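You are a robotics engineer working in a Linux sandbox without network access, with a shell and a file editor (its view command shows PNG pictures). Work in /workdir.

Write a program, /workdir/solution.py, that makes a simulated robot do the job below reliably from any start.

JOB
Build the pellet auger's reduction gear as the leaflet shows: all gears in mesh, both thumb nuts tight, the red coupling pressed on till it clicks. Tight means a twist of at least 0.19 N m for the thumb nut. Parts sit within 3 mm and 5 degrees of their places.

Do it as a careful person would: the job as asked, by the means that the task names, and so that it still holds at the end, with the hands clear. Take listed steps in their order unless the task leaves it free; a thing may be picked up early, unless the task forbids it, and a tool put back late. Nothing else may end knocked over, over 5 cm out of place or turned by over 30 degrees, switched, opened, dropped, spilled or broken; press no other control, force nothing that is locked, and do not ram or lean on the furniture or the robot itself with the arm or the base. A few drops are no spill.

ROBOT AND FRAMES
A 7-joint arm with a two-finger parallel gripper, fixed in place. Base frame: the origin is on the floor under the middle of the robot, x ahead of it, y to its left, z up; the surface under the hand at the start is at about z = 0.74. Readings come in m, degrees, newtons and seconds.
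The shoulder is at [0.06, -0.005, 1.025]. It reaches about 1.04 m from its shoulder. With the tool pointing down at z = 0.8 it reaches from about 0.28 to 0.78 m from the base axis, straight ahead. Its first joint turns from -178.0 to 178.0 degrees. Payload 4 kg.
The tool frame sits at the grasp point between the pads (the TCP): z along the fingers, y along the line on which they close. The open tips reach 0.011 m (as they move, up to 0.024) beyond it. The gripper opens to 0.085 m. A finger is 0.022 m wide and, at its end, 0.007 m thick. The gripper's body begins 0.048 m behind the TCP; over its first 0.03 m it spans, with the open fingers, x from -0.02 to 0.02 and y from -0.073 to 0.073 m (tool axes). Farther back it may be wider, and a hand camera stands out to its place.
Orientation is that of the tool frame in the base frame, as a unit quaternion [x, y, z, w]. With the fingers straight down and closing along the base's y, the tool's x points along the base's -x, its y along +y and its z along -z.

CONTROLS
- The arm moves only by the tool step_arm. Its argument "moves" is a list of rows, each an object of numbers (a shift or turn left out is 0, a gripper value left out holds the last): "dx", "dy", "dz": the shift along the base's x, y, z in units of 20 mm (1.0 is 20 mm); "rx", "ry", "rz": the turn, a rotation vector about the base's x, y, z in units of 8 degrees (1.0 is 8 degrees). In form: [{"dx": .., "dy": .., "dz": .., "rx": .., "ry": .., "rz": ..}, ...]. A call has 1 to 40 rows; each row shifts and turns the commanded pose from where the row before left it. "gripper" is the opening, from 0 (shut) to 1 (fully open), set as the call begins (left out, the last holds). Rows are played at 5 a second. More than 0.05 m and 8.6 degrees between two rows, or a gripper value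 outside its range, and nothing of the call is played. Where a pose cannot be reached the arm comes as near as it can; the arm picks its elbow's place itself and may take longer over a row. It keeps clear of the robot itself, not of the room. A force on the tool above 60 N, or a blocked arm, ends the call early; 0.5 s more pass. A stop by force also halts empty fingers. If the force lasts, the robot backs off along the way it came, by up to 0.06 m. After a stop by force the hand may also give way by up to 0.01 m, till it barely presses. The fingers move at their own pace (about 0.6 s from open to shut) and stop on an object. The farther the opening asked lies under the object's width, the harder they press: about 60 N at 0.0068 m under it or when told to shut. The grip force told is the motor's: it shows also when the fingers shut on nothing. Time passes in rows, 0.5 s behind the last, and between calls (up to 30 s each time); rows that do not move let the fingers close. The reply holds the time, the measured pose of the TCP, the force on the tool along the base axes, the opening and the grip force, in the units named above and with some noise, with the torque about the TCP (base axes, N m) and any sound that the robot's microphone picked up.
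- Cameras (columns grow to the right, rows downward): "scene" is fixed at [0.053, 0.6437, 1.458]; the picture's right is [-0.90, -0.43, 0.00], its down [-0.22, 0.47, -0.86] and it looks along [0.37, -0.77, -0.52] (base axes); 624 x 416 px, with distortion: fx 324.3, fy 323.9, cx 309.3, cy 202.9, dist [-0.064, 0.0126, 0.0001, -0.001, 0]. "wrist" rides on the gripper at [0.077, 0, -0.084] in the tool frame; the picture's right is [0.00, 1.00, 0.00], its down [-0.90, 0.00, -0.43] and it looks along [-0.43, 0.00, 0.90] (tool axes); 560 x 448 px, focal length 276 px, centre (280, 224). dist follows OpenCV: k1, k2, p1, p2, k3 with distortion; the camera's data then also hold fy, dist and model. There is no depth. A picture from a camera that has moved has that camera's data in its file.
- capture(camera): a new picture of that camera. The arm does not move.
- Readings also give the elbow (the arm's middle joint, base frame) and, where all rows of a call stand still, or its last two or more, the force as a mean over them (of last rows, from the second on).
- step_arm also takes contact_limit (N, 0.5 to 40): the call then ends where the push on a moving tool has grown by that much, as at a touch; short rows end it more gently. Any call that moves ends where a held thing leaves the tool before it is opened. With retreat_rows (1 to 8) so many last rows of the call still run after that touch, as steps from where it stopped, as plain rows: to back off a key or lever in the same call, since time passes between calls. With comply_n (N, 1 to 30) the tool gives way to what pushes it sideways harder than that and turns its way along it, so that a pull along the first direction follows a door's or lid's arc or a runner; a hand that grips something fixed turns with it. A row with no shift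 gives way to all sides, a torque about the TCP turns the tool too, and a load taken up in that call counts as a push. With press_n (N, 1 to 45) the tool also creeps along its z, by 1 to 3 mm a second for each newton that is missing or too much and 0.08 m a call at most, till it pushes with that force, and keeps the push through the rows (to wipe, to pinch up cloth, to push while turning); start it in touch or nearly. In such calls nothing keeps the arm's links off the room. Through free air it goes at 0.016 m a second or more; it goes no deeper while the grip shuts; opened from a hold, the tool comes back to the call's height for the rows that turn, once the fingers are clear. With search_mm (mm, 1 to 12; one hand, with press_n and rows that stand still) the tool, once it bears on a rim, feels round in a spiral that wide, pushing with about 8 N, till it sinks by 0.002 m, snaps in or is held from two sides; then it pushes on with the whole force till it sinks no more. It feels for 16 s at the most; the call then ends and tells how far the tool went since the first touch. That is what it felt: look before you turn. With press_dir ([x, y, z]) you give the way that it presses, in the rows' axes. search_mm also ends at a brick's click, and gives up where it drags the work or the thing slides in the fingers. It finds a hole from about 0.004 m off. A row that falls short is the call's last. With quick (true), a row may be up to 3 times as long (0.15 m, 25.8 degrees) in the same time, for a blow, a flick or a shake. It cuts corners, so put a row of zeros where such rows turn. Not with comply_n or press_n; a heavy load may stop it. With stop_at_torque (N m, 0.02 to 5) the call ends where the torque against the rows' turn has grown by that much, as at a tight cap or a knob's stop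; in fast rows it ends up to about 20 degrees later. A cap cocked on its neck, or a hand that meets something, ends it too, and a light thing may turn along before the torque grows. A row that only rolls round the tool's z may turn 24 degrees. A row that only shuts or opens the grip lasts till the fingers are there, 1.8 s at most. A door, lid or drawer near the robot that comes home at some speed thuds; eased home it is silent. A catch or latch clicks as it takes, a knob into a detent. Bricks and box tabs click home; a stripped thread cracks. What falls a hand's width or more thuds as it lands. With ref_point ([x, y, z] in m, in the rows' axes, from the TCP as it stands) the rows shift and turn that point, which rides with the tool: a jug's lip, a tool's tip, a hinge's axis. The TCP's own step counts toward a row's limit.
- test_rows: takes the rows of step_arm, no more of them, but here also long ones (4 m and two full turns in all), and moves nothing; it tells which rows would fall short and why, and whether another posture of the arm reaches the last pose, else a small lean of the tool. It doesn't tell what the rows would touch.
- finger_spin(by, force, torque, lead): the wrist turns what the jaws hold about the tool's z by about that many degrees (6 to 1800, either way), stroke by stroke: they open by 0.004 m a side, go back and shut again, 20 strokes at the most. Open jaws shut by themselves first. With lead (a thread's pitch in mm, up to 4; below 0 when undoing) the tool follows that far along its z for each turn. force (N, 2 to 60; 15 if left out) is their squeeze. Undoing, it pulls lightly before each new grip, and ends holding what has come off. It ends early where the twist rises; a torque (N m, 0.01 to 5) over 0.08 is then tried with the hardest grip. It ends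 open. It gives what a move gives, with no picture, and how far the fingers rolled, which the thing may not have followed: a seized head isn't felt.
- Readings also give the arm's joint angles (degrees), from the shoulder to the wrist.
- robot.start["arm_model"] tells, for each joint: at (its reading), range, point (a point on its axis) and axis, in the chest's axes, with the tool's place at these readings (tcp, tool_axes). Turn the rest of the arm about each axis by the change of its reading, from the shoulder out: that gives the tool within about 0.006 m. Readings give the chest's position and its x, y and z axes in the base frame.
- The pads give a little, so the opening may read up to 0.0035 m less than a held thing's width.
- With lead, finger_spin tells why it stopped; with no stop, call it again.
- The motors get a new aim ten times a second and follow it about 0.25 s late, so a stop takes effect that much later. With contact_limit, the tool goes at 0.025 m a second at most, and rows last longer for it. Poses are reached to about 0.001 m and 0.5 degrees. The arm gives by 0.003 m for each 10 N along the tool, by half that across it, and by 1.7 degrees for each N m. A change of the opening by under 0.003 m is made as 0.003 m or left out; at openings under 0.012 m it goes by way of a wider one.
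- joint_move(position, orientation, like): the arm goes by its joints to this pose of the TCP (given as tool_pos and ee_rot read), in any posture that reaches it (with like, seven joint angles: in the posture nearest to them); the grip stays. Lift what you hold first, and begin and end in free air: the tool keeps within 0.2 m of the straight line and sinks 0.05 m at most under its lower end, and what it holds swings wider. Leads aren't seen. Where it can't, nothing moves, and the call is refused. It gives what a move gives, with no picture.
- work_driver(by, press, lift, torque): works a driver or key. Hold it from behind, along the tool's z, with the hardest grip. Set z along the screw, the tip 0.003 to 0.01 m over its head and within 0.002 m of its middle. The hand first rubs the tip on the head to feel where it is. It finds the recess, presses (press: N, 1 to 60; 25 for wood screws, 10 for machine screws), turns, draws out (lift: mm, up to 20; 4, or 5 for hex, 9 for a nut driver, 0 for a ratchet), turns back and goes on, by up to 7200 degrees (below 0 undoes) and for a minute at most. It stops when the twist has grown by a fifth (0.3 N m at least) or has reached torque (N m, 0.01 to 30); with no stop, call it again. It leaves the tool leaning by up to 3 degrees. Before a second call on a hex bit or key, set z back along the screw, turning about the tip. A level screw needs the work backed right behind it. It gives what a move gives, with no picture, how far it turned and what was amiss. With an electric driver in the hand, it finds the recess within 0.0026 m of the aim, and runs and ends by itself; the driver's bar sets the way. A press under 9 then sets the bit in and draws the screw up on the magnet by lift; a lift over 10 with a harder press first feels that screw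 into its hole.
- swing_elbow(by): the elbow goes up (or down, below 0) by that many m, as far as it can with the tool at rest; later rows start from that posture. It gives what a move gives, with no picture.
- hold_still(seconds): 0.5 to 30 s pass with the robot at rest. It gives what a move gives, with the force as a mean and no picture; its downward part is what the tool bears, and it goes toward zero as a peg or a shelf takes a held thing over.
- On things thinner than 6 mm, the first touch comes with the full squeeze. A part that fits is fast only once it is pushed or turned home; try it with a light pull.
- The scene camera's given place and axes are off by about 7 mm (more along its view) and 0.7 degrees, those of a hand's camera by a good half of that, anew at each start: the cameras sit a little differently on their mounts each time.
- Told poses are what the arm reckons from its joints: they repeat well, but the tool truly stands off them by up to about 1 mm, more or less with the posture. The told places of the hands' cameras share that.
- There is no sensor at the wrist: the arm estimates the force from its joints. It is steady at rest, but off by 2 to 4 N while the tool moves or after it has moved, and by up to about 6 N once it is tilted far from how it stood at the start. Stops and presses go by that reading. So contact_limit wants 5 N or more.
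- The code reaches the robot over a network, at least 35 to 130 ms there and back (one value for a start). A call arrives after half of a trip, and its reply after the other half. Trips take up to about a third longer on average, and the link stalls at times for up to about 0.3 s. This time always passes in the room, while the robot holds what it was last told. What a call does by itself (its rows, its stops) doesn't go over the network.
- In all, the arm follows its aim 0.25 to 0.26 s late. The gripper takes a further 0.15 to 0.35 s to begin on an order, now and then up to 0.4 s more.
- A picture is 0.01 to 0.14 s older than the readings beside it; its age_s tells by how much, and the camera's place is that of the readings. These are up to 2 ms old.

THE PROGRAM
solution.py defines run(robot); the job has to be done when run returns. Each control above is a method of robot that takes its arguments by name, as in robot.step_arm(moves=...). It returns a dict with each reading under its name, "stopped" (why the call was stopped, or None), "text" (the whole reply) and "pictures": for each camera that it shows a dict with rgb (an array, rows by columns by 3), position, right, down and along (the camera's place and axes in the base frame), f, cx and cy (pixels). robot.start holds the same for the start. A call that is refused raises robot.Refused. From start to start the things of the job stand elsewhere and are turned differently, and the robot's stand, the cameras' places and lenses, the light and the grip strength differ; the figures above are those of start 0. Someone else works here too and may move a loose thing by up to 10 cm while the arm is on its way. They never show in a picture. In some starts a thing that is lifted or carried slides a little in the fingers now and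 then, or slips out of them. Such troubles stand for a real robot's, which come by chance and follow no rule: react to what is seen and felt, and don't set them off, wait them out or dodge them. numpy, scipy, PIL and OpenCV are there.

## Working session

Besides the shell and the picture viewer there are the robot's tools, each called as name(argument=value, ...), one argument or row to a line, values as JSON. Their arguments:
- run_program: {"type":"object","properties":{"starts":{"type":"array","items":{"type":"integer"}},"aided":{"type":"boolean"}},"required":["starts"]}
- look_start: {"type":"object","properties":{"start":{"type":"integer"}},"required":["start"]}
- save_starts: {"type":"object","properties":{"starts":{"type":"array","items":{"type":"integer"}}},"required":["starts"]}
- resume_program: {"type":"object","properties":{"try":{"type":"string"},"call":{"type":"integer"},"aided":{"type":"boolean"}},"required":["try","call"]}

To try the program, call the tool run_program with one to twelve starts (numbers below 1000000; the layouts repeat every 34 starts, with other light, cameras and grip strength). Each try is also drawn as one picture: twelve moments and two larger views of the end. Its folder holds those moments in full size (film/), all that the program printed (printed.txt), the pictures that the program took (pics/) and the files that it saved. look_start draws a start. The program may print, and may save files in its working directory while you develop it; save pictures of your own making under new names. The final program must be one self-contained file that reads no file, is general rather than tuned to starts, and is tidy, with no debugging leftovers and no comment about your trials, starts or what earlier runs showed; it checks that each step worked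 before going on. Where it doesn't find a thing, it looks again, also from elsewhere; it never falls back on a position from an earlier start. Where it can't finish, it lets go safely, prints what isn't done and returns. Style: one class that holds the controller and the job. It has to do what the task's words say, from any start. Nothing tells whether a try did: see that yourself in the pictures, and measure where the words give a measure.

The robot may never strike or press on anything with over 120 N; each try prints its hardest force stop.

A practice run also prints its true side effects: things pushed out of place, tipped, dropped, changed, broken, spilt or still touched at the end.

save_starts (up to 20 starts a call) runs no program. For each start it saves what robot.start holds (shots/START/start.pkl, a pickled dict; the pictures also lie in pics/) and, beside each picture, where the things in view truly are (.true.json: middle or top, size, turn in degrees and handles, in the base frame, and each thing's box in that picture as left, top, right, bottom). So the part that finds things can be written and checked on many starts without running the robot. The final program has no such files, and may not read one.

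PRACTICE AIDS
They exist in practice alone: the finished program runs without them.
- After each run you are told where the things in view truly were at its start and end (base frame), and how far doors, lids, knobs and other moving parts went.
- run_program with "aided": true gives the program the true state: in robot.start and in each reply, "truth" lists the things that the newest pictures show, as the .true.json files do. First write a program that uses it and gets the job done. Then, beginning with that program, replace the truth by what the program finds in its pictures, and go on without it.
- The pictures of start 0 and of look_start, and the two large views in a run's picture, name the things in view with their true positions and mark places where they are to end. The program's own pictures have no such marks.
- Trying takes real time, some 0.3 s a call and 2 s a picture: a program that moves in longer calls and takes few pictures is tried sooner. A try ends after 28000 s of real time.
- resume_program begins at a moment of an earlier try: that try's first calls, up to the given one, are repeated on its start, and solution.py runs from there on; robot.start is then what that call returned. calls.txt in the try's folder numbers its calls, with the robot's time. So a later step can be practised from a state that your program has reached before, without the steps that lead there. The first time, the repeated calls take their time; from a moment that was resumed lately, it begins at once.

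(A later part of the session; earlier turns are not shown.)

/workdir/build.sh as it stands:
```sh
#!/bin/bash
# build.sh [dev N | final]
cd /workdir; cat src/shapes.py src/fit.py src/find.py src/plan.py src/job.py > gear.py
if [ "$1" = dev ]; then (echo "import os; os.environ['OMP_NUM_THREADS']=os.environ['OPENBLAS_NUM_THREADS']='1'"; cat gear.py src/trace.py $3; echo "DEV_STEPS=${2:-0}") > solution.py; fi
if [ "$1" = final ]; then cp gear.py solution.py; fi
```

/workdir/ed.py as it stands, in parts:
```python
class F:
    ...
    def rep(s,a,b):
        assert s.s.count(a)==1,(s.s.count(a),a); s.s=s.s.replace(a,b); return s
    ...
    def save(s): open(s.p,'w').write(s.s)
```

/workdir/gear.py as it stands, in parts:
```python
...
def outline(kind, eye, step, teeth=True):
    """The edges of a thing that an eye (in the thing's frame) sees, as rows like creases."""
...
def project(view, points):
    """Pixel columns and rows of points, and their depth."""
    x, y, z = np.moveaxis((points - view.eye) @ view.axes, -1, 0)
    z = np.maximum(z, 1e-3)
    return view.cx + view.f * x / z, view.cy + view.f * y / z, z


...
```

```bash
cd /workdir && cat src/find.py
```

```text
# ------------------------------------------------------------------------------------------------
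# Finding things: which shape, in which pose, best explains the colours and edges in the pictures
# ------------------------------------------------------------------------------------------------

# How each surface looks beside the room's mean tone, as blobs in hundredths: the share, the
# middle (brightness, warmth, greenness) and the spread along these three.
COLOURS = {
    'table': [(77, -8, 4, 0, 16, 7, 2), (11, -48, 6, 0, 25, 9, 2),
              (6, -25, 23, 2, 20, 9, 2), (5, 17, -23, -2, 23, 11, 3),
              (2, -110, 17, 0, 29, 13, 4)],
    'board': [(84, 40, -19, 5, 12, 5, 2), (14, 12, -13, 5, 17, 5, 2),
              (1, -31, -8, 5, 25, 10, 2)],
    'board side': [(53, -31, -11, 3, 34, 11, 2), (47, -101, 7, 4, 34, 13, 4)],
    'green': [(66, 18, -51, 12, 16, 5, 2), (25, 43, -47, 7, 16, 5, 3),
              (9, -40, -53, 14, 36, 7, 3)],
    'green side': [(63, -103, -42, 15, 53, 15, 6), (37, -91, -8, 2, 45, 11, 4)],
    'steel': [(67, 62, -46, 1, 18, 5, 2), (24, -1, -41, 1, 26, 11, 2),
              (5, -54, -16, 1, 52, 18, 5), (4, -60, -55, -2, 28, 13, 2)],
    'steel side': [(31, -72, -3, 0, 32, 17, 4), (29, -14, -6, 5, 27, 13, 3),
                   (26, 6, -41, 1, 39, 9, 3), (15, -46, -53, 11, 33, 8, 3)],
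    'brass': [(35, 17, 35, 25, 24, 12, 5), (27, -24, 64, 30, 33, 13, 4),
              (23, 53, -1, 18, 17, 13, 5), (15, 73, -39, 5, 12, 8, 3)],
    'brass side': [(33, -30, 15, 11, 46, 24, 9), (28, -94, 86, 27, 28, 19, 9),
                   (27, -124, 60, 6, 21, 21, 7), (13, -161, 36, -14, 16, 21, 10)],
    'nylon': [(92, 73, -45, 2, 11, 5, 2), (8, 24, -33, 4, 33, 6, 2)],
    'nylon side': [(56, 48, -40, 3, 23, 6, 2), (34, -17, -26, 5, 29, 8, 2),
                   (10, -107, -6, 5, 43, 17, 4)],
    'black': [(56, -24, -48, 0, 42, 8, 2), (27, -62, -68, -4, 23, 9, 2),
              (16, -98, -38, -2, 57, 24, 4)],
    'black side': [(37, -95, -15, 0, 47, 20, 4), (36, -182, -37, 0, 16, 10, 5),
                   (28, -158, -18, -4, 25, 24, 7)],
    'red': [(40, 6, 45, -35, 13, 11, 5), (37, -7, 70, -46, 13, 10, 5),
            (23, 28, 13, -23, 14, 12, 6)],
    'red side': [(46, -89, 117, -66, 27, 14, 7), (41, -70, 69, -43, 41, 18, 10),
                 (13, -57, 24, -12, 36, 16, 7)],
    'wood': [(50, 63, -23, 7, 11, 9, 2), (43, 44, -6, 8, 15, 8, 2),
             (7, -9, 18, 9, 27, 14, 3)],
    'wood side': [(43, 33, -9, 7, 24, 10, 2), (36, -21, 15, 7, 27, 11, 2),
                  (22, -76, 44, 10, 28, 12, 3)],
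    'bore': [(41, -34, -38, 2, 65, 11, 3), (39, -106, 16, 6, 57, 31, 14),
             (20, -194, -42, 0, 13, 11, 5)],
}
SURFACES = [*COLOURS, 'print', 'print side']
SHADE_LOW, SHADE_STEP, SHADES = np.array([-2.2, -0.9, -0.8]), np.array([0.1, 0.05, 0.025]), (32, 48, 56)
# The height (mm) on a part's axis at which it stands out most, where that is not its middle.
BULK = {'wheel': 15, 'double gear': 21, 'pinion': 38}
# The least quality of a find from afar, and of one from close by.
LIKELY, SURE = 0.9, 1.17
REVERSIBLE = ('bearing', 'pin', 'short spacer', 'long spacer')


@lru_cache(None)
def likelihoods():
    """The log likelihood of each shade, one row a surface; print can look like anything."""
    shades = SHADE_LOW + (np.indices(SHADES).reshape(3, -1).T[:, None] + 0.5) * SHADE_STEP
    rows = []
    for blobs in COLOURS.values():
        share, centre, spread = np.split(np.array(blobs) / 100, [1, 4], axis=1)
        bell = np.exp(-0.5 * (((shades - centre) / spread) ** 2).sum(2)) / (2 * np.pi) ** 1.5
        rows.append(np.log(bell @ (share[:, 0] / spread.prod(1)) + 0.05))
    return np.array(rows + [np.max(rows, axis=0)] * 2, 'f4')


def tones(rgb):
    """Brightness, warmth and greenness."""
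    mix = np.array([[1 / 3, 1, -0.5], [1 / 3, 0, 1], [1 / 3, -1, -0.5]], 'f4')
    return np.log(rgb.astype('f4') + 16) @ mix


def find_tone(views):
    """The room's mean tone: the one by which the table, boards and base best explain the views."""
    shades = np.vstack([tones(view.rgb[:250:8, ::8]).reshape(-1, 3) for view in views])
    rows = likelihoods()[[SURFACES.index(name) for name in ('table', 'board', 'green')]]
    mixture, tone = np.log([0.55, 0.35, 0.1] @ np.exp(rows)), np.median(shades, 0)
    for step in (1, 0.4, 0.15):
        tone = max(tone + lattice(7, step) * SHADE_STEP * [1, 2, 0.4],
                   key=lambda guess: mixture[shade_index(shades - guess)].mean())
    return tone


def shade_index(shades):
    bins = np.clip((shades - SHADE_LOW) / SHADE_STEP, 0, np.array(SHADES) - 1).astype(int)
    return np.ravel_multi_index(np.moveaxis(bins, -1, 0), SHADES).astype('i4')


def read_view(view, tone):
    """Gives a view the shade of each pixel and the way that its edges run."""
    view.shade = shade_index(tones(view.rgb) - tone)
    gx, gy = (cv2.Sobel(view.image, -1, dx, 1 - dx, scale=1 / 8) for dx in (1, 0))
    xx, xy, yy = (gx * gx).sum(2), (gx * gy).sum(2), (gy * gy).sum(2)
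    view.edges = ((xx - yy + 2j * xy) / (xx + yy + EDGE ** 2)).astype('c8')
    paint(view, [])
    return view


@lru_cache(None)
def surfaces(kind):
    """The surface of each stretch of a thing, where it faces up and where it faces aside."""
    names = [SLABS[kind][4]] if kind in SLABS else [point[2] for point in PROFILES[kind][1:]]
    return np.array([[SURFACES.index(name + side if name != 'bore' else name) for name in names]
                     for side in ('', ' side')])


def paint(view, items, afresh=True):
    """Marks what known things explain in a view, so that no other thing is found in it."""
    if afresh:
        view.depth, view.unclaimed = view.hand.copy(), np.ones(view.hand.shape, bool)
        view.explained = likelihoods()[0][view.shade]
    for item in [piece for item in items for piece in pieces_of(item)]:
        corners = middle(item) + (CORNERS * half_size(item.kind)) @ item.R.T
        u, v, _ = project(view, corners)
        u, v = np.clip(u, 0, view.hand.shape[1] - 1), np.clip(v, 0, ROWS - 1)
        v, u = np.mgrid[int(v.min()):int(v.max()) + 1, int(u.min()):int(u.max()) + 1].reshape(2, -1)
        eye = (view.eye - item.p) @ item.R
        length, stretch, normal = cast(item.kind, eye, rays_at(view, u, v) @ item.R)
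        front = length < view.depth[v, u]
        u, v, surface = u[front], v[front], surfaces(item.kind)[1 * (normal @ item.R[2] < 0.6), stretch]
        view.depth[v, u] = length[front]
        view.explained[v, u] = likelihoods()[surface[front], view.shade[v, u]]
        if len(u):
            u, v, z = project(view, item.p + outline(item.kind, eye, 0.5)[:, :3] @ item.R.T)
            for du, dv in product((-1, 0, 1), repeat=2):
                view.unclaimed.flat[pixel(view, u + du, v + dv)] = False


def gain_map(view, names):
    """How much better than so far one of these surfaces would explain each pixel (-1 to 1)."""
    best = likelihoods()[[SURFACES.index(name) for name in names]].max(0)
    return np.clip((best[view.shade] - view.explained) / 3, -1, 1)


def from_above(views, maps, area, z):
    """The mean of the views' maps over the cells of an area at height z, rows along y."""
    total = np.zeros((area.cells, area.cells, 2), 'f4')
    for view, values in zip(views, maps):
        lens = np.array([[view.f, 0, view.cx], [0, view.f, view.cy], [0, 0, 1]]) @ view.axes.T
        plane = np.c_[np.eye(3)[:, :2] * area.step, np.r_[area.corner, z] - view.eye]
        free = (view.hand > 1).astype('f4')
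        total += cv2.warpPerspective(cv2.merge([values * free, free]), lens @ plane, total.shape[:2],
                                     flags=cv2.INTER_LINEAR | cv2.WARP_INVERSE_MAP)
    return area.free * total[..., 0] / (total[..., 1] + 0.3)


def find_slabs(kind, views, area, count=1, floors=(TABLE,)):
    """Rough poses of the flat things of a kind, the likeliest first."""
    maps = [gain_map(view, [SLABS[kind][4]]) for view in views]
    inner = (2 * half_size(kind)[:2] / area.step).round().astype(int) // 2 * 2 + 1
    outer, centre, guesses = inner + 6, (area.cells / 2,) * 2, []
    for floor in floors:
        plan = from_above(views, maps, area, floor + height(kind))
        for yaw in range(0, 180, 3):
            spin = cv2.getRotationMatrix2D(centre, yaw, 1)
            turned = cv2.warpAffine(plan, spin, plan.shape)
            within = cv2.boxFilter(turned, -1, tuple(inner), normalize=False)
            around = cv2.boxFilter(turned, -1, tuple(outer), normalize=False) - within
            worth = (within - 2 * np.maximum(around, 0)) / inner.prod()
            for _ in range(count):
                _, best, _, (u, v) = cv2.minMaxLoc(worth)
                cv2.circle(worth, (u, v), int(inner.min() * 0.8), -9, -1)
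                place = area.corner + cv2.invertAffineTransform(spin) @ [u, v, 1] * area.step
                guesses.append((best, thing(kind, [*place, floor], turn('z', yaw))))
    found = []
    for worth, item in sorted(guesses, key=lambda guess: -guess[0]):
        if worth > 0.1 and all(np.linalg.norm(item.p - other.p) > 0.18 for other in found):
            found.append(item)
    return found[:count]


def face_label(base, views):
    """Turns the base's frame so that its red label lies where it belongs; False if none shows."""
    redness = []
    for way in (base.R, base.R @ turn('z', 180)):
        spots = np.array([base.p + way @ [x, y, 16] * MM for x in (-122, -110, -98) for y in (-32, -23)])
        redness.append(np.mean([(gain_map(view, ['red']).flat[pixel(view, *project(view, spots)[:2])]
                                 > 0.5) & in_sight(view, spots) for view in views]))
    if redness[1] > redness[0]:
        base.R = base.R @ turn('z', 180)
    return max(redness) > 2 * min(redness)


def cover_plate(rough, views):
    """The pose near a rough one in which the plate, however it leans, best covers what is steel."""
    along = np.linspace(-118, 118, 14)
    face = [(x, y, 5) for x in along for y in (-17, 0, 17)]
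    round_it = [(x, y, 5) for x in along for y in (-29, 29)] + list(product((-131, 131), (-15, 0, 15), [5]))
    maps, draw = [gain_map(view, ['steel']) for view in views], np.random.default_rng(0)
    mean, doubt = np.r_[middle(rough), heading(rough.R[:, 0]), 0, 0], np.array([0.02] * 3 + [10, 15, 15])
    for _ in range(12):
        guesses = mean + doubt * draw.normal(size=(1500, 6))
        axes = Rotation.from_euler('ZYX', guesses[:, 3:], degrees=True).as_matrix()
        points = guesses[:, None, :3] + np.array(face + round_it) * MM @ axes.transpose(0, 2, 1)
        gain = sum(values.ravel()[pixel(view, *project(view, points)[:2])].clip(0) * in_sight(view, points)
                   for view, values in zip(views, maps))
        best = guesses[np.argsort(gain[:, len(face):].mean(1) - gain[:, :len(face)].mean(1))[:60]]
        mean, doubt = best.mean(0), 0.3 * doubt + 0.8 * best.std(0)
    axes = Rotation.from_euler('ZYX', mean[3:], degrees=True).as_matrix()
    return thing('plate', mean[:3] - axes[:, 2] * height('plate') / 2, axes)


def fit_plate(rough, views, others):
    """The plate's pose near a rough one; it may rest on something with one end or one side."""
    reaches = (8, 6, 4, 3, 2, 1.5, 1)
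    level = refine(thing('plate', rough.p, rough.R), views, FLAT + np.eye(6)[2] * 0.001, others, reaches)
    tries = [(level.match + 0.04, level)]
    guesses = [(cover_plate(rough, views), 0.1)] if level.match < 0.6 else []
    for roll, pitch in ((0, 0), (0, 4), (0, -4), (15, 0), (-15, 0)):
        axes = rough.R @ turn('x', roll) @ turn('y', pitch)
        lift = half_size('plate')[:2] @ abs(axes[2, :2])
        guesses.append((thing('plate', rough.p + UP * lift, axes), 0.1 if roll else 1e-5))
    for plate, roll in guesses:
        refine(plate, views, [0.008, 0.008, 0.004, roll, 0.04, 0.1], others, reaches, frame=plate.R)
        if roll < 0.1 or np.hypot(*plate.R[2, :2]) > 0.12:
            tries.append((plate.match - 0.04 * (roll == 0.1), plate))
    return max(tries, key=FIRST)[1]


def find_plate(views, area, others):
    """The plate, as a list of one or none: first looked for lying, then propped up."""
    tries = []
    for count, lifts in ((1, (0, height('board'))), (3, (0.01, 0.03, 0.05))):
        if all(plate.match < 0.5 for plate in tries):
            tries += [fit_plate(rough, nearest_views(views, rough.p, 5), others)
                      for rough in find_slabs('plate', views, area, count, TABLE + np.array(lifts))]
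    return sorted((plate for plate in tries if plate.match > 0.35), key=lambda plate: plate.match)[-1:]


def find_leaflet(views, area):
    """The leaflet's front foot: its middle, and axes along it and toward its back."""
    white = from_above(views, [gain_map(view, ['nylon']) for view in views], area, TABLE) > 0.3
    white = cv2.morphologyEx(white.astype('u1'), cv2.MORPH_CLOSE, np.ones((5, 5)))
    white = cv2.morphologyEx(white, cv2.MORPH_OPEN, np.ones((3, 3)))
    shapes = [cv2.convexHull(shape)[:, 0] for shape
              in cv2.findContours(white, cv2.RETR_EXTERNAL, cv2.CHAIN_APPROX_SIMPLE)[0]]
    best = None
    for shape in shapes:
        if cv2.contourArea(shape) * area.step ** 2 > 0.03:
            corners = area.corner + cv2.approxPolyDP(shape, 2.5, True)[:, 0] * area.step
            for a, b in zip(corners, np.roll(corners, -1, 0)):
                along, length = unit(np.r_[b - a, 0]), np.linalg.norm(b - a)
                back = np.cross(UP, along)
                if back[:2] @ a > 0.5 and length > (best.length if best else 0.25):
                    best = Record(p=np.r_[(a + b) / 2, TABLE], R=np.c_[along, back, UP], length=length)
    return best


def sheet_of(leaflet):
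    """The leaflet's printed face, which leans back from its foot, as a list of one or none."""
    if leaflet is None:
        return []
    axes = leaflet.R @ turn('x', 58)
    return [thing('sheet', leaflet.p + axes[:, 1] * 0.157, axes)]


@lru_cache(None)
def template(kind, slant, fine):
    """What of a round thing shows from slant degrees off its axis, about its bulk.

    Its points are patches on it, patches just beside it, and, if fine, points on its edges.
    """
    size, anchor = np.linalg.norm(half_size(kind)), bulk(thing(kind, [0, 0, 0]))
    across = turn('y', slant)
    eye = anchor + across[:, 2] * 0.3
    step = np.sqrt(half_size(kind)[0] * size / (60 if fine else 16))
    spots = np.moveaxis(np.mgrid[-1.8 * size:1.8 * size:step, -1.5 * size:1.5 * size:step], 0, 2)
    rays = anchor + spots.reshape(-1, 2) @ across[:, :2].T - eye
    length, stretch, normal = cast(kind, eye, rays)
    met = np.isfinite(length)
    away, nearest = ndimage.distance_transform_edt(
        ~ndimage.binary_fill_holes(met.reshape(spots.shape[:2])), step, return_indices=True)
    beside = np.flatnonzero(abs(away.ravel() - 0.0045) < 0.7 * step)
    nearest = np.ravel_multi_index(nearest, away.shape).ravel()[beside]
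    edges = outline(kind, eye, 2.0, teeth=False)[:None if fine else 0]
    points = np.vstack([eye + rays[met] * length[met, None], eye + rays[beside], edges[:, :3]])
    return Record(points=points - anchor, stretch=stretch[met], normal=normal[met], along=edges[:, 3:],
                  beside=surfaces(kind)[0, stretch[nearest]], area=met.sum() * (step / MM) ** 2)


def evidence(kind, axes, places, views, fine=True):
    """How well a round thing with its bulk at each of the places explains the views.

    Gives three rows: the mean gain of its patches, that of its edges, and its gain in all.
    """
    centre, total, weight = places.mean(0), np.zeros((3, len(places))), 1e-9
    for view in views:
        eye = (view.eye - centre) @ axes
        shape = template(kind, int(round(angle(eye, UP) / 4) * 4), fine)
        facing = axes @ turn('z', heading(eye))
        first = np.array(project(view, centre))
        spots = np.array(project(view, centre + shape.points @ facing.T), 'f4')
        u, v, z = spots[:, None] + (np.array(project(view, places)).T - first).T.astype('f4')[..., None]
        index = pixel(view, u, v)
        shown = view.depth.ravel()[index] > z - 0.003
        surface = np.r_[surfaces(kind)[1 * (shape.normal @ facing[2] < 0.6), shape.stretch], shape.beside]
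        on, n = len(shape.stretch), len(surface)
        gain = likelihoods()[surface, view.shade.ravel()[index[:, :n]]] - view.explained.ravel()[index[:, :n]]
        gain = np.clip(gain / 3, -1, 1)
        colour = (gain * shown[:, :n])[:, :on].mean(1) - 0.8 * np.maximum(gain[:, on:], 0).mean(1)
        edge = np.zeros(len(places))
        if fine:
            u, v, _ = project(view, centre + (shape.points[n:] + shape.along * MM) @ facing.T)
            run = np.exp(-2j * np.arctan2(v - spots[1, n:], u - spots[0, n:])).astype('c8')
            index, shown = index[:, n:], shown[:, n:] & view.unclaimed.ravel()[index[:, n:]]
            edge = (-(view.edges.ravel()[index] * run).real * shown).mean(1)
        total += np.array([colour, edge, colour * shape.area + 6 * (edge - 0.15) * len(shape.along)]) / first[2]
        weight += 1 / first[2]
    return total / weight


def axes_along(axis):
    return turn('z', heading(axis)) @ turn('y', angle(axis, UP))


def lattice(count, step):
    return (np.indices((count,) * 3).reshape(3, -1).T - count // 2) * step


def bulk(item):
    return local(item, 0, 0, BULK.get(item.kind, height(item.kind) / 2 / MM))


def lowest(kind, axes):
    """How far under its bulk a round thing reaches."""
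    r, z = stretches(kind)[:, :2].T
    return -((z - BULK.get(kind, height(kind) / 2 / MM) * MM) * axes[2, 2] - r * np.hypot(*axes[:2, 2])).min()


def best_place(kind, way, places, views, fine):
    """Of the places for a part's bulk, with its axis along way: the best worth, way and place."""
    axes = axes_along(way)
    places = places + UP * max(0, TABLE - 0.001 + lowest(kind, axes) - places[:, 2].min())
    worth = evidence(kind, axes, places, views, fine)[2]
    return worth.max(), way, places[worth.argmax()]


def match_part(kind, seed, views, any_way):
    """The best poses of a kind of part near a seed point, and the best one the other way up."""
    ways = [UP, -UP]
    if any_way:
        ways += [turn('z', around) @ turn('y', tilt) @ UP for tilt in np.arange(1, 8) * 22.5
                 for around in np.linspace(0, 360, int(16.5 * np.sin(np.radians(tilt))), endpoint=False)]
    if kind in REVERSIBLE:
        ways = [way for way in ways if way[2] > -0.01]

    def polish(worth, way, place):
        for lean, step in ((12, 0.0025), (6, 0.0012)):
            nearby = [axes_along(way) @ turn('z', around) @ turn('y', lean) @ UP
                      for around in range(0, 360 * any_way, 72)]
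            worth, way, place = max((best_place(kind, w, place + lattice(5, step), views, True)
                                     for w in [way, *nearby]), key=FIRST)
        return worth, way, place

    places = seed + lattice(6, 0.004) + 0.002
    rough = sorted((best_place(kind, way, places, views, not any_way) for way in ways), key=FIRST)
    results = sorted((polish(*guess) for guess in rough[-4 if any_way else -1:]), key=FIRST)[-2:]
    if kind not in REVERSIBLE:
        worth, way, place = results[-1]
        results.append(polish(worth, -way, place))
    items = [thing(kind, place, axes_along(way)) for _, way, place in results]
    for item in items:
        item.p += item.p - bulk(item)
    return items


def judge(item, views, ground):
    """Sets how well a round thing explains the views; hanging in the air or sunk, it does badly."""
    item.colour, item.edge, item.worth = evidence(item.kind, item.R, bulk(item)[None], views)[:, 0]
    points = spread(item, skin(item.kind))
    sunk = np.percentile(ground.floor[cell(ground, points)] - points[:, 2], 93)
    if abs(item.R[2, 2]) > 0.995:
        points = points[np.hypot(*skin(item.kind)[:, :2].T) < 0.009]
    doubt = np.clip(max(-clash(ground, points) - 0.003, sunk - 0.0015) / 0.012, 0, 1)
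    item.quality = item.colour + item.edge + item.match - doubt
    overturned = item.kind not in REVERSIBLE and item.R[2, 2] < -0.5
    likely = (0.85 if overturned else 1) * (1.06 if is_plumb(item) else 1.12 if is_level(item) else 1)
    item.worth = max(item.worth, 0) * (0.3 + item.match) * (1 - doubt) * likely
    return item


def plausible(item):
    return item.match > (0.3 if item.quality > 1.15 else 0.45)


def is_plumb(item):
    return abs(item.R[2, 2]) > 0.9999


def is_level(item):
    return abs(item.R[2, 2]) < 0.001


def swung(item, axis):
    """A round thing turned about its bulk so that it has that axis."""
    other = thing(item.kind, [0, 0, 0], axes_along(axis))
    other.p += bulk(item) - bulk(other)
    return other


def settle(guesses, views, others, ground):
    """The best of some rough poses of a part, once each has been fitted and judged."""
    others = [other for other in others if np.linalg.norm(middle(other) - guesses[0].p) < 0.15]
    reaches = (5, 4, 3, 2, 2, 1.5, 1) if guesses[0].kind in RIMS else (3, 2, 1.5, 1)

    def fitted(item, slack):
        return judge(refine(item, views, slack, others, reaches), views, ground)

    tries = [fitted(swung(item, item.R[:, 2] * UP), LEVEL) for item in guesses[-2:] if abs(item.R[2, 2]) > 0.93]
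    best = max((fitted(item, FREE) for item in guesses), key=lambda item: item.worth)
    if abs(best.R[2, 2]) < 0.45 and 90 in RESTS[best.kind]:
        tries.append(fitted(swung(best, best.R[:, 2] * [1, 1, 0]), LEVEL))
    return max(tries + [best], key=lambda item: item.worth)


def bed_down(item, ground):
    """Puts a thing that lies square exactly on what bears it: pictures tell heights less well."""
    under = cell(ground, bulk(item))
    gap = min(spread(item, skin(item.kind))[:, 2].min() - [ground.top[under], ground.floor[under]], key=abs)
    if (is_plumb(item) or is_level(item)) and abs(gap) < 0.0035:
        item.p = item.p - UP * gap
    return item


def nearest_views(views, point, count=4):
    seeing = [view for view in views if in_sight(view, point + CORNERS * 0.008).all()]
    return sorted(seeing, key=lambda view: np.linalg.norm(view.eye - point))[:count]


def find_seeds(views, area):
    """Points at which the views agree that something small and unexplained stands.

    Each comes with its nearest views and the height of what it could rest on.
    """
    names = ['steel', 'brass', 'nylon', 'red', 'black', 'black side']
    maps = [cv2.GaussianBlur(np.maximum(gain_map(view, names), 0), (0, 0), 2) for view in views]
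    levels = TABLE + np.arange(0.006, 0.09, 0.007)
    votes = np.array([cv2.GaussianBlur(from_above(views, maps, area, z), (0, 0), 0.003 / area.step)
                      for z in levels])
    best, reach, wide = votes.max(0), 2 * int(0.012 / area.step) + 1, 2 * int(0.06 / area.step) + 1
    best = cv2.GaussianBlur(best, (0, 0), 0.002 / area.step) - cv2.blur(votes[1], (wide, wide))
    rows, columns = np.nonzero((best == cv2.dilate(best, np.ones((reach, reach)))) & (best > 0.2))
    seeds = np.c_[area.corner + np.c_[columns, rows] * area.step, levels[votes.argmax(0)[rows, columns]]]
    floors = cv2.dilate(area.top, np.ones((reach * 2 + 1,) * 2))
    seeds = [Record(p=seed, views=nearest_views(views, seed), floor=floors[cell(area, seed)])
             for seed in seeds[np.argsort(-best[rows, columns])]]
    return [seed for seed in seeds if len(seed.views) > 1]


def guess_parts(kind, count, seeds, any_way):
    """Rough poses of a kind of part at the seeds that look most like it, with their views."""
    ways = [UP] + [turn('z', around) @ turn('y', tilt) @ UP for tilt in (45, 90)
                   for around in range(0, 360 * any_way, 60)]
    places = lattice(5, 0.01 if kind in RIMS else 0.004)
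    places = places[abs(places[:, 2] - 0.001) < (0.6 if any_way or kind in RIMS else 0.9) * places.max()]
    rough, taken = [], []
    for seed in seeds[:25 if any_way else 80]:
        tops = [seed.floor + lowest(kind, axes_along(way)) for way in ways]
        rough.append((*max((best_place(kind, way, np.minimum(seed.p, [9, 9, top]) + places, seed.views, not any_way)
                            for way, top in zip(ways, tops)), key=FIRST), seed.views))
    for worth, _, place, near in sorted(rough, key=FIRST, reverse=True):
        if worth > 0 and len(taken) < count and all(np.linalg.norm(place - p) > 0.008 for p in taken):
            taken.append(place)
            yield match_part(kind, place, near, any_way), near


def find_parts(wanted, views, area, known, hints=(), least=LIKELY):
    """Looks for the wanted kinds of round parts: first for those on end, then for the rest.

    Hints are parts as they were last seen; they compete with the fresh guesses.
    """
    wanted, found, ground = list(wanted), [], relief(area, known, area.step)
    hints = [(thing(hint.kind, hint.p, hint.R), nearest_views(views, bulk(hint))) for hint in hints]
    guesses = [(settle([hint], near, known, ground), near) for hint, near in hints if near]
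    for any_way, enough in ((False, 1.55), (False, 1.55), (True, 1.3), (True, least)):
        seeds = find_seeds(views, ground) if wanted else []
        guesses = [(judge(item, near, ground), near) for item, near in guesses if item.kind in wanted
                   and all(np.linalg.norm(bulk(item) - bulk(other)) > 0.008 for other in found)]
        guesses += [(settle(poses, near, known + found, ground), near) for kind in sorted(set(wanted))
                    for poses, near in guess_parts(kind, wanted.count(kind) + 3, seeds, any_way)]
        for item, near in sorted(guesses, key=lambda guess: -guess[0].worth):
            if item.kind in wanted and judge(item, near, ground).quality > enough and plausible(item):
                wanted.remove(item.kind)
                found.append(item)
                for view in views:
                    paint(view, [item], afresh=False)
    return found


def find_fixtures(board, views):
    """The pegs and holders on a board, and the pin that stands in a holder."""
    found = []
    for x, y in product((-78, 0, 78), (-95, 0, 95)):
        place = local(board, x, y, 12)
        near = nearest_views(views, place)
        best = thing('peg', place)
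        if x and near:
            kind = 'shaft holder' if y else 'pin holder'
            places = bulk(thing(kind, place)) + lattice(9, 0.002) * [1, 1, 0]
            _, edge, _ = evidence(kind, np.eye(3), places[::9], near)
            if edge.max() > 0.3:
                best = refine(thing(kind, [*places[::9][edge.argmax(), :2], place[2]]), near, FLAT / 4)
        found.append(best)
    return found


def find_pin(holder, views):
    """The pin that stands in a holder, as a list of one or none."""
    near = nearest_views(views, holder.p + UP * 0.04)
    if not near:
        return []
    pin = refine(thing('pin', holder.p), near, [0.001, 0.001, 0.0005, 0.02, 0.02, 0.01], [holder])
    return [pin] if pin.match > 0.3 else []


def find_on_axis(seated, most, views, others):
    """The best fit of a part in its seat or up to most mm straight above it."""
    tries = [refine(thing(seated.kind, seated.p + UP * up * MM, seated.R), views,
                    [0.0005, 0.0005, 0.001, 0.01, 0.01, 0.003], others, reaches=(2, 1.5, 1))
             for up in np.arange(0, most, 2.5)]
    best = max(tries, key=lambda item: item.match - 0.05 * (item.p[2] > seated.p[2] + 0.002))
    best.quality = best.match + (best.match if best.kind in SLABS
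                                 else evidence(best.kind, best.R, bulk(best)[None], views)[:2].sum())
    return best


def lies_on(part, slab):
    """Whether some of a part is over a flat thing."""
    points = (spread(part, skin(part.kind)[::5]) - slab.p) @ slab.R
    over = (abs(points[:, :2]) < half_size(slab.kind)[:2]).all(1) & (points[:, 2] > height(slab.kind) - MM)
    return part is not slab and bool(over.any())
```

```bash
cd /workdir && ./build.sh final && python3 - <<'E'
import ast,re,collections
src=open('solution.py').read(); t=ast.parse(src)
names=collections.Counter()
for n in ast.walk(t):
    if isinstance(n,ast.Name) and isinstance(n.ctx,ast.Load): names[n.id]+=1
    if isinstance(n,ast.Attribute) and isinstance(n.ctx,ast.Load): names[n.attr]+=1
for n in ast.walk(t):
    if isinstance(n,(ast.FunctionDef,ast.ClassDef)) and not names[n.name]: print('unused def',n.name)
    if isinstance(n,(ast.Import,ast.ImportFrom)):
        for a in n.names:
            if not names[a.asname or a.name]: print('unused import',a.name)
    if isinstance(n,ast.Attribute) and isinstance(n.ctx,ast.Store) and not names[n.attr]: print('unused attr',n.attr,n.lineno)
for n in t.body:
    if isinstance(n,ast.Assign):
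        for x in ast.walk(n.targets[0]):
            if isinstance(x,ast.Name) and not names[x.id]: print('unused const',x.id)
for f in ast.walk(t):
    if isinstance(f,ast.FunctionDef):
        loads={n.id for n in ast.walk(f) if isinstance(n,ast.Name) and isinstance(n.ctx,ast.Load)}
        stores={n.id for n in ast.walk(f) if isinstance(n,ast.Name) and isinstance(n.ctx,ast.Store)}|{a.arg for a in f.args.args}
        u=stores-loads-{'_','self'}
        if u: print(f.name,u)
print(collections.Counter(min(len(l)//5*5,120) for l in src.splitlines() if len(l)>100))
print(re.findall(r'(?i)\b(trial|debug|todo|start \d+|run \d+|open\(|truth|aided)\b',src))
E
grep -n "#" solution.py | grep -v -- "-----" | head -50; free -m
```

```text
unused def __init__
paint {'z'}
Counter({100: 47, 105: 32, 110: 16, 115: 3})
[]
21:# Shapes. Sizes are in mm; z runs up from the underside of a thing as it sits when fitted.
24:# Round things: a first point (r, z), then (r, z, material of the stretch that ends there).
54:# Toothed rims, by the radius that stands for them in a profile: teeth, root and tip radius.
56:# The rim of each gear whose teeth are fitted: its radius, and the heights of its two faces.
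58:# Flat things: half length, half width, height, corner radius, material, holes as (x, r, z).
330:# Pictures, and the fit of a shape's edges to them
549:# Finding things: which shape, in which pose, best explains the colours and edges in the pictures
552:# How each surface looks beside the room's mean tone, as blobs in hundredths: the share, the
553:# middle (brightness, warmth, greenness) and the spread along these three.
592:# The height (mm) on a part's axis at which it stands out most, where that is not its middle.
594:# The least quality of a find from afar, and of one from close by.
1079:# Planning: where to grip a part, how to bring it to its goal, and the way there
1085:# The stretches by which each part can be gripped: from z, to z and width (mm).
1092:# The tilts at which a part may be set down. Under 40 degrees it rights itself, a bearing always.
1364:# The job
1402:# The tries at pressing a part home: the force, and how far the hand works to and fro (m).
1407:# The rings of a survey: the camera's distance, height and tilt, and its azimuths about the base.
               total        used        free      shared  buff/cache   available
Mem:            3984         416        1349          13        2479        3568
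Swap:              0           0           0
```

```bash
cd /workdir && python3 - <<'E'
from ed import F
F('find.py').rep("u, v, z = project(view, item.p + outline(item.kind, eye, 0.5)","u, v, _ = project(view, item.p + outline(item.kind, eye, 0.5)").save()
E
./build.sh final && python3 -c "import ast;ast.parse(open('/workdir/solution.py').read())" && cmp solution.py gear.py && diff -rq src tmp/src_032; md5sum solution.py; df -h /workdir | tail -1
```

```text
Files src/find.py and tmp/src_032/find.py differ
d77ce0e1ed470db411e402d11606a8a2  solution.py
/dev/vda        252G   23G   59G  28% /
```

run_program(
  starts=[220,221,222,223,224,225],
  aided=false,
)

```text
start 220: the program ran to its end; ended at 1390 s after 743 calls; force stops 0; side effects: none; picture: runs/033_start220/film.png
truly, at the start (base frame, m): gear base middle [0.371, 0.373, 0.779], turned 137.0 degrees; sealed bearing middle [0.38, 0.193, 0.744], turned -102.0 degrees; sealed bearing middle [0.288, 0.194, 0.744], turned 82.0 degrees; axle pin middle [0.235, 0.5, 0.78], turned -45.0 degrees; double gear middle [0.39, 0.588, 0.753], turned 37.0 degrees; short spacer middle [0.191, 0.477, 0.758], turned -159.0 degrees; long spacer middle [0.325, 0.319, 0.76], turned -91.0 degrees; sealed bearing middle [0.453, 0.168, 0.744], turned -81.0 degrees; sealed bearing middle [0.379, 0.085, 0.744], turned -50.0 degrees; axle pin middle [0.562, 0.146, 0.78], turned -43.0 degrees; double gear middle [0.584, 0.205, 0.765], turned 24.0 degrees; short spacer middle [0.494, 0.247, 0.746], turned 45.0 degrees; long spacer middle [0.462, 0.004, 0.749], turned -46.0 degrees; brass gear wheel middle [0.267, 0.286, 0.778], turned -77.0 degrees; motor pinion middle [0.738, 0.033, 0.775],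 turned -8.0 degrees; bearing plate middle [0.467, 0.417, 0.745], turned 139.0 degrees
truly, at the end (base frame, m): gear base middle [0.371, 0.373, 0.779], turned 137.0 degrees; axle pin middle [0.385, 0.36, 0.774], turned -73.0 degrees; double gear middle [0.385, 0.36, 0.769], turned 92.0 degrees; long spacer middle [0.451, 0.297, 0.776], turned -125.0 degrees; sealed bearing middle [0.329, 0.413, 0.806], turned -14.0 degrees; axle pin middle [0.357, 0.386, 0.774], turned -8.0 degrees; double gear middle [0.358, 0.386, 0.782], turned 117.0 degrees; long spacer middle [0.291, 0.449, 0.776], turned -155.0 degrees; brass gear wheel middle [0.413, 0.334, 0.789], turned -85.0 degrees; motor pinion middle [0.329, 0.413, 0.786], turned 49.0 degrees; bearing plate middle [0.371, 0.373, 0.802], turned -43.0 degrees; thumb nut middle [0.291, 0.448, 0.815], turned 97.0 degrees; thumb nut middle [0.451, 0.297, 0.815], turned 2.0 degrees; drive coupling middle [0.413, 0.334, 0.825], turned -158.0 degrees; parts board middle [0.619, 0.092, 0.754], turned -43.0 degrees; parts board middle [0.18, 0.555, 0.754], turned -45.0 degrees
The reduction gear is built.

start 221: the program ran to its end; ended at 1497 s after 853 calls; force stops 0; side effects: none; picture: runs/033_start221/film.png
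truly, at the start (base frame, m): gear base middle [0.503, 0.343, 0.779], turned -78.0 degrees; sealed bearing middle [0.139, 0.438, 0.751], turned 81.0 degrees; sealed bearing middle [0.25, 0.459, 0.756], turned 1.0 degrees; axle pin middle [0.301, 0.469, 0.78], turned -52.0 degrees; double gear middle [0.217, 0.693, 0.753], turned -154.0 degrees; short spacer middle [0.334, 0.277, 0.746], turned 163.0 degrees; long spacer middle [0.289, 0.22, 0.771], turned -52.0 degrees; sealed bearing middle [0.819, 0.145, 0.744], turned 179.0 degrees; sealed bearing middle [0.629, -0.093, 0.756], turned 150.0 degrees; axle pin middle [0.636, 0.092, 0.78], turned -47.0 degrees; double gear middle [0.718, 0.05, 0.765], turned -47.0 degrees; short spacer middle [0.592, 0.16, 0.746], turned -45.0 degrees; long spacer middle [0.668, 0.275, 0.76], turned -78.0 degrees; brass gear wheel middle [0.255, 0.567, 0.79], turned -64.0 degrees; motor pinion middle [0.776, -0.058, 0.775], turned -162.0 degrees; bearing plate middle [0.345, 0.155, 0.745], turned -52.0 degrees
truly, at the end (base frame, m): gear base middle [0.503, 0.343, 0.779], turned -78.0 degrees; sealed bearing middle [0.491, 0.399, 0.806], turned 46.0 degrees; axle pin middle [0.499, 0.362, 0.774], turned -68.0 degrees; double gear middle [0.507, 0.325, 0.782], turned -164.0 degrees; long spacer middle [0.48, 0.451, 0.776], turned -38.0 degrees; sealed bearing middle [0.515, 0.287, 0.755], turned 175.0 degrees; sealed bearing middle [0.515, 0.287, 0.806], turned -168.0 degrees; axle pin middle [0.507, 0.324, 0.774], turned -9.0 degrees; double gear middle [0.499, 0.362, 0.769], turned 37.0 degrees; long spacer middle [0.526, 0.235, 0.776], turned -67.0 degrees; brass gear wheel middle [0.491, 0.399, 0.789], turned -98.0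 degrees; motor pinion middle [0.515, 0.287, 0.786], turned -124.0 degrees; bearing plate middle [0.503, 0.343, 0.802], turned 102.0 degrees; thumb nut middle [0.526, 0.235, 0.815], turned 144.0 degrees; thumb nut middle [0.479, 0.45, 0.815], turned 70.0 degrees; drive coupling middle [0.491, 0.399, 0.825], turned 176.0 degrees
The reduction gear is built.

start 222: the program ran to its end; ended at 1546 s after 828 calls; force stops 0; side effects: none; picture: runs/033_start222/film.png
truly, at the start (base frame, m): gear base middle [0.595, -0.08, 0.779], turned -90.0 degrees; sealed bearing middle [0.698, -0.072, 0.744], turned 69.0 degrees; sealed bearing middle [0.498, 0.005, 0.744], turned 79.0 degrees; axle pin middle [0.57, 0.137, 0.78], turned -90.0 degrees; double gear middle [0.384, 0.256, 0.753], turned 57.0 degrees; short spacer middle [0.47, 0.25, 0.758], turned 106.0 degrees; long spacer middle [0.67, 0.076, 0.76], turned 32.0 degrees; sealed bearing middle [0.752, -0.276, 0.75], turned 52.0 degrees; sealed bearing middle [0.42, -0.3, 0.744], turned 46.0 degrees; axle pin middle [0.604, -0.305, 0.78], turned -88.0 degrees; double gear middle [0.785, -0.408, 0.753], turned 29.0 degrees; short spacer middle [0.567, -0.346, 0.758], turned -120.0 degrees; long spacer middle [0.536, -0.426, 0.772], turned 7.0 degrees; brass gear wheel middle [0.693, 0.179, 0.79], turned 149.0 degrees; motor pinion middle [0.505, -0.077, 0.775], turned -45.0 degrees; bearing plate middle [0.418, -0.078, 0.745], turned 91.0 degrees
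truly, at the end (base frame, m): gear base middle [0.595, -0.08, 0.779], turned -90.0 degrees; sealed bearing middle [0.596, -0.138, 0.755], turned 31.0 degrees; axle pin middle [0.595, -0.061, 0.774], turned -104.0 degrees; double gear middle [0.596, -0.099, 0.782], turned -13.0 degrees; long spacer middle [0.595, 0.03, 0.776], turned -24.0 degrees; sealed bearing middle [0.595, -0.022, 0.806], turned 44.0 degrees; sealed bearing middle [0.595, -0.138, 0.806], turned 75.0 degrees; axle pin middle [0.595, -0.099, 0.774], turned -68.0 degrees; double gear middle [0.595, -0.061, 0.769], turned 135.0 degrees; long spacer middle [0.595, -0.19, 0.776], turned 35.0 degrees; brass gear wheel middle [0.595, -0.022, 0.789], turned 136.0 degrees; motor pinion middle [0.596, -0.138, 0.786], turned -50.0 degrees; bearing plate middle [0.595, -0.08, 0.802], turned 90.0 degrees; thumb nut middle [0.595, -0.19, 0.815], turned -134.0 degrees; thumb nut middle [0.595, 0.03, 0.815], turned 85.0 degrees; drive coupling middle [0.595, -0.022, 0.825], turned -91.0 degrees
Step 7: the double gear slipped from the fingers.
The reduction gear is built.

start 223: the program ran to its end; ended at 1483 s after 799 calls; force stops 0; side effects: none; picture: runs/033_start223/film.png
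truly, at the start (base frame, m): gear base middle [0.371, 0.466, 0.779], turned -47.0 degrees; sealed bearing middle [0.474, 0.539, 0.744], turned 160.0 degrees; sealed bearing middle [0.056, 0.808, 0.744], turned -2.0 degrees; axle pin middle [0.2, 0.606, 0.78], turned -45.0 degrees; double gear middle [0.03, 0.596, 0.765], turned -163.0 degrees; short spacer middle [0.051, 0.721, 0.758], turned 133.0 degrees; long spacer middle [0.396, 0.582, 0.76], turned 65.0 degrees; sealed bearing middle [0.437, 0.126, 0.744], turned 19.0 degrees; sealed bearing middle [0.635, 0.136, 0.756], turned -14.0 degrees; axle pin middle [0.535, 0.298, 0.78], turned -37.0 degrees; double gear middle [0.412, 0.25, 0.753], turned -91.0 degrees; short spacer middle [0.482, 0.043, 0.746], turned -72.0 degrees; long spacer middle [0.52, 0.141, 0.772], turned 137.0 degrees; brass gear wheel middle [0.128, 0.764, 0.79], turned 0.0 degrees; motor pinion middle [0.256, 0.431, 0.775], turned -54.0 degrees; bearing plate middle [0.219, 0.373, 0.745], turned -47.0 degrees
truly, at the end (base frame, m): gear base middle [0.371, 0.465, 0.779], turned -47.0 degrees; sealed bearing middle [0.41, 0.424, 0.806], turned -109.0 degrees; axle pin middle [0.358, 0.48, 0.774], turned -63.0 degrees; double gear middle [0.384, 0.451, 0.782], turned -153.0 degrees; sealed bearing middle [0.333, 0.508, 0.806], turned 43.0 degrees; axle pin middle [0.384, 0.451, 0.774], turned -6.0 degrees; double gear middle [0.358, 0.479, 0.769], turned -19.0 degrees; brass gear wheel middle [0.333, 0.508, 0.789], turned -20.0 degrees; motor pinion middle [0.41, 0.423, 0.786], turned -46.0 degrees; bearing plate middle [0.372, 0.466, 0.802], turned -47.0 degrees; thumb nut middle [0.297, 0.546, 0.815], turned -101.0 degrees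; thumb nut middle [0.446, 0.384, 0.815], turned -60.0 degrees; drive coupling middle [0.333, 0.508, 0.825], turned 122.0 degrees; parts board middle [0.145, 0.661, 0.754], turned -45.0 degrees
The reduction gear is built.

start 224: the program ran to its end; ended at 1456 s after 760 calls; force stops 0; side effects: none; picture: runs/033_start224/film.png
truly, at the start (base frame, m): gear base middle [0.559, 0.474, 0.779], turned -54.0 degrees; sealed bearing middle [0.322, 0.691, 0.756], turned -42.0 degrees; sealed bearing middle [0.3, 0.618, 0.756], turned 152.0 degrees; axle pin middle [0.315, 0.519, 0.78], turned -42.0 degrees; double gear middle [0.35, 0.467, 0.753], turned 145.0 degrees; short spacer middle [0.443, 0.657, 0.746], turned 134.0 degrees; long spacer middle [0.322, 0.402, 0.76], turned -168.0 degrees; sealed bearing middle [0.505, 0.354, 0.744], turned -129.0 degrees; sealed bearing middle [0.538, 0.235, 0.744], turned 58.0 degrees; axle pin middle [0.633, 0.197, 0.78], turned -55.0 degrees; double gear middle [0.783, 0.265, 0.753], turned -21.0 degrees; short spacer middle [0.611, 0.057, 0.758], turned 139.0 degrees; long spacer middle [0.72, 0.173, 0.772], turned -10.0 degrees; brass gear wheel middle [0.344, 0.317, 0.788], turned 133.0 degrees; motor pinion middle [0.459, 0.306, 0.775], turned -85.0 degrees; bearing plate middle [0.379, 0.291, 0.745], turned -33.0 degrees
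truly, at the end (base frame, m): gear base middle [0.559, 0.474, 0.779], turned -54.0 degrees; sealed bearing middle [0.593, 0.428, 0.806], turned -56.0 degrees; sealed bearing middle [0.525, 0.521, 0.806], turned 127.0 degrees; double gear middle [0.548, 0.49, 0.769], turned -178.0 degrees; long spacer middle [0.494, 0.563, 0.776], turned -163.0 degrees; double gear middle [0.571, 0.458, 0.782], turned -41.0 degrees; brass gear wheel middle [0.525, 0.521, 0.789], turned 143.0 degrees; motor pinion middle [0.593, 0.428, 0.786], turned -83.0 degrees; bearing plate middle [0.559, 0.475, 0.802], turned 126.0 degrees; thumb nut middle [0.494, 0.563, 0.815], turned -34.0 degrees; thumb nut middle [0.624, 0.385, 0.815], turned 34.0 degrees; drive coupling middle [0.525, 0.521, 0.825], turned -44.0 degrees; parts board middle [0.258, 0.571, 0.754], turned -42.0 degrees
The reduction gear is built.

start 225: the program ran to its end; ended at 1695 s after 904 calls; force stops 0; side effects: none; picture: runs/033_start225/film.png
truly, at the start (base frame, m): gear base middle [0.465, 0.368, 0.779], turned -43.0 degrees; sealed bearing middle [0.365, 0.749, 0.744], turned -94.0 degrees; sealed bearing middle [0.062, 0.556, 0.744], turned -143.0 degrees; double gear middle [0.392, 0.27, 0.764], turned -83.0 degrees; short spacer middle [0.145, 0.6, 0.758], turned 35.0 degrees; long spacer middle [0.532, 0.494, 0.76], turned -112.0 degrees; sealed bearing middle [0.84, 0.079, 0.744], turned -60.0 degrees; sealed bearing middle [0.609, 0.0, 0.756], turned -7.0 degrees; axle pin middle [0.607, 0.191, 0.78], turned -46.0 degrees; double gear middle [0.713, 0.191, 0.765], turned 132.0 degrees; short spacer middle [0.782, 0.405, 0.746], turned -11.0 degrees; long spacer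 middle [0.711, -0.027, 0.76], turned -36.0 degrees; brass gear wheel middle [0.623, 0.366, 0.778], turned 49.0 degrees; motor pinion middle [0.528, 0.01, 0.775], turned 52.0 degrees; bearing plate middle [0.405, 0.267, 0.745], turned 145.0 degrees; thumb nut middle [0.338, 0.661, 0.76], turned -175.0 degrees
truly, at the end (base frame, m): gear base middle [0.468, 0.371, 0.779], turned -41.0 degrees; axle pin middle [0.454, 0.384, 0.774], turned -71.0 degrees; double gear middle [0.453, 0.384, 0.769], turned -152.0 degrees; sealed bearing middle [0.512, 0.334, 0.806], turned -2.0 degrees; axle pin middle [0.483, 0.359, 0.774], turned 3.0 degrees; double gear middle [0.483, 0.359, 0.782], turned 172.0 degrees; brass gear wheel middle [0.425, 0.41, 0.789], turned 68.0 degrees; motor pinion middle [0.512, 0.334, 0.786], turned 90.0 degrees; bearing plate middle [0.468, 0.372, 0.802], turned 139.0 degrees; thumb nut middle [0.385, 0.444, 0.815], turned 159.0 degrees; thumb nut middle [0.551, 0.299, 0.815], turned 37.0 degrees; drive coupling middle [0.425, 0.41, 0.825], turned 86.0 degrees; parts board middle [0.251, 0.555, 0.754], turned -45.0 degrees
Step 3: the bearing slipped from the fingers.
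Step 8: the short spacer is no longer where it was.
The reduction gear is built.
```

```bash
cd /workdir && md5sum solution.py && ls runs/033_start225 runs/033_start225/film | head -40 && for s in 220 221 222 223 224 225; do echo == $s; cat runs/033_start$s/printed.txt; grep -ciE "click|snap" runs/033_start$s/calls.txt; tail -4 runs/033_start$s/calls.txt | cut -c1-260; done
```

```text
d77ce0e1ed470db411e402d11606a8a2  solution.py
runs/033_start225:
calls.txt
film
film.png
pics
printed.txt
solution.py

runs/033_start225/film:
00_0s.png
01_45s.png
02_95s.png
03_162s.png
04_228s.png
05_366s.png
06_506s.png
07_792s.png
08_929s.png
09_1134s.png
10_1503s.png
11_1695s.png
== 220
The reduction gear is built.
0
740 1384.6 s step_arm
741 1386.3 s step_arm
742 1387.4 s step_arm
743 1389.8 s step_arm
== 221
The reduction gear is built.
0
850 1491.1 s step_arm
851 1492.6 s step_arm
852 1493.7 s step_arm
853 1496.5 s step_arm
== 222
Step 7: the double gear slipped from the fingers.
The reduction gear is built.
0
825 1540.8 s step_arm
826 1542.5 s step_arm
827 1543.7 s step_arm
828 1546.3 s step_arm
== 223
The reduction gear is built.
0
795 1477.3 s step_arm
796 1478.6 s step_arm
797 1479.7 s step_arm
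798 1482.5 s step_arm
== 224
The reduction gear is built.
0
757 1450.1 s step_arm
758 1451.3 s step_arm
759 1452.6 s step_arm
760 1456.1 s step_arm
== 225
Step 3: the bearing slipped from the fingers.
Step 8: the short spacer is no longer where it was.
The reduction gear is built.
0
901 1688.8 s step_arm
902 1690.6 s step_arm
903 1691.8 s step_arm
904 1694.5 s step_arm
```

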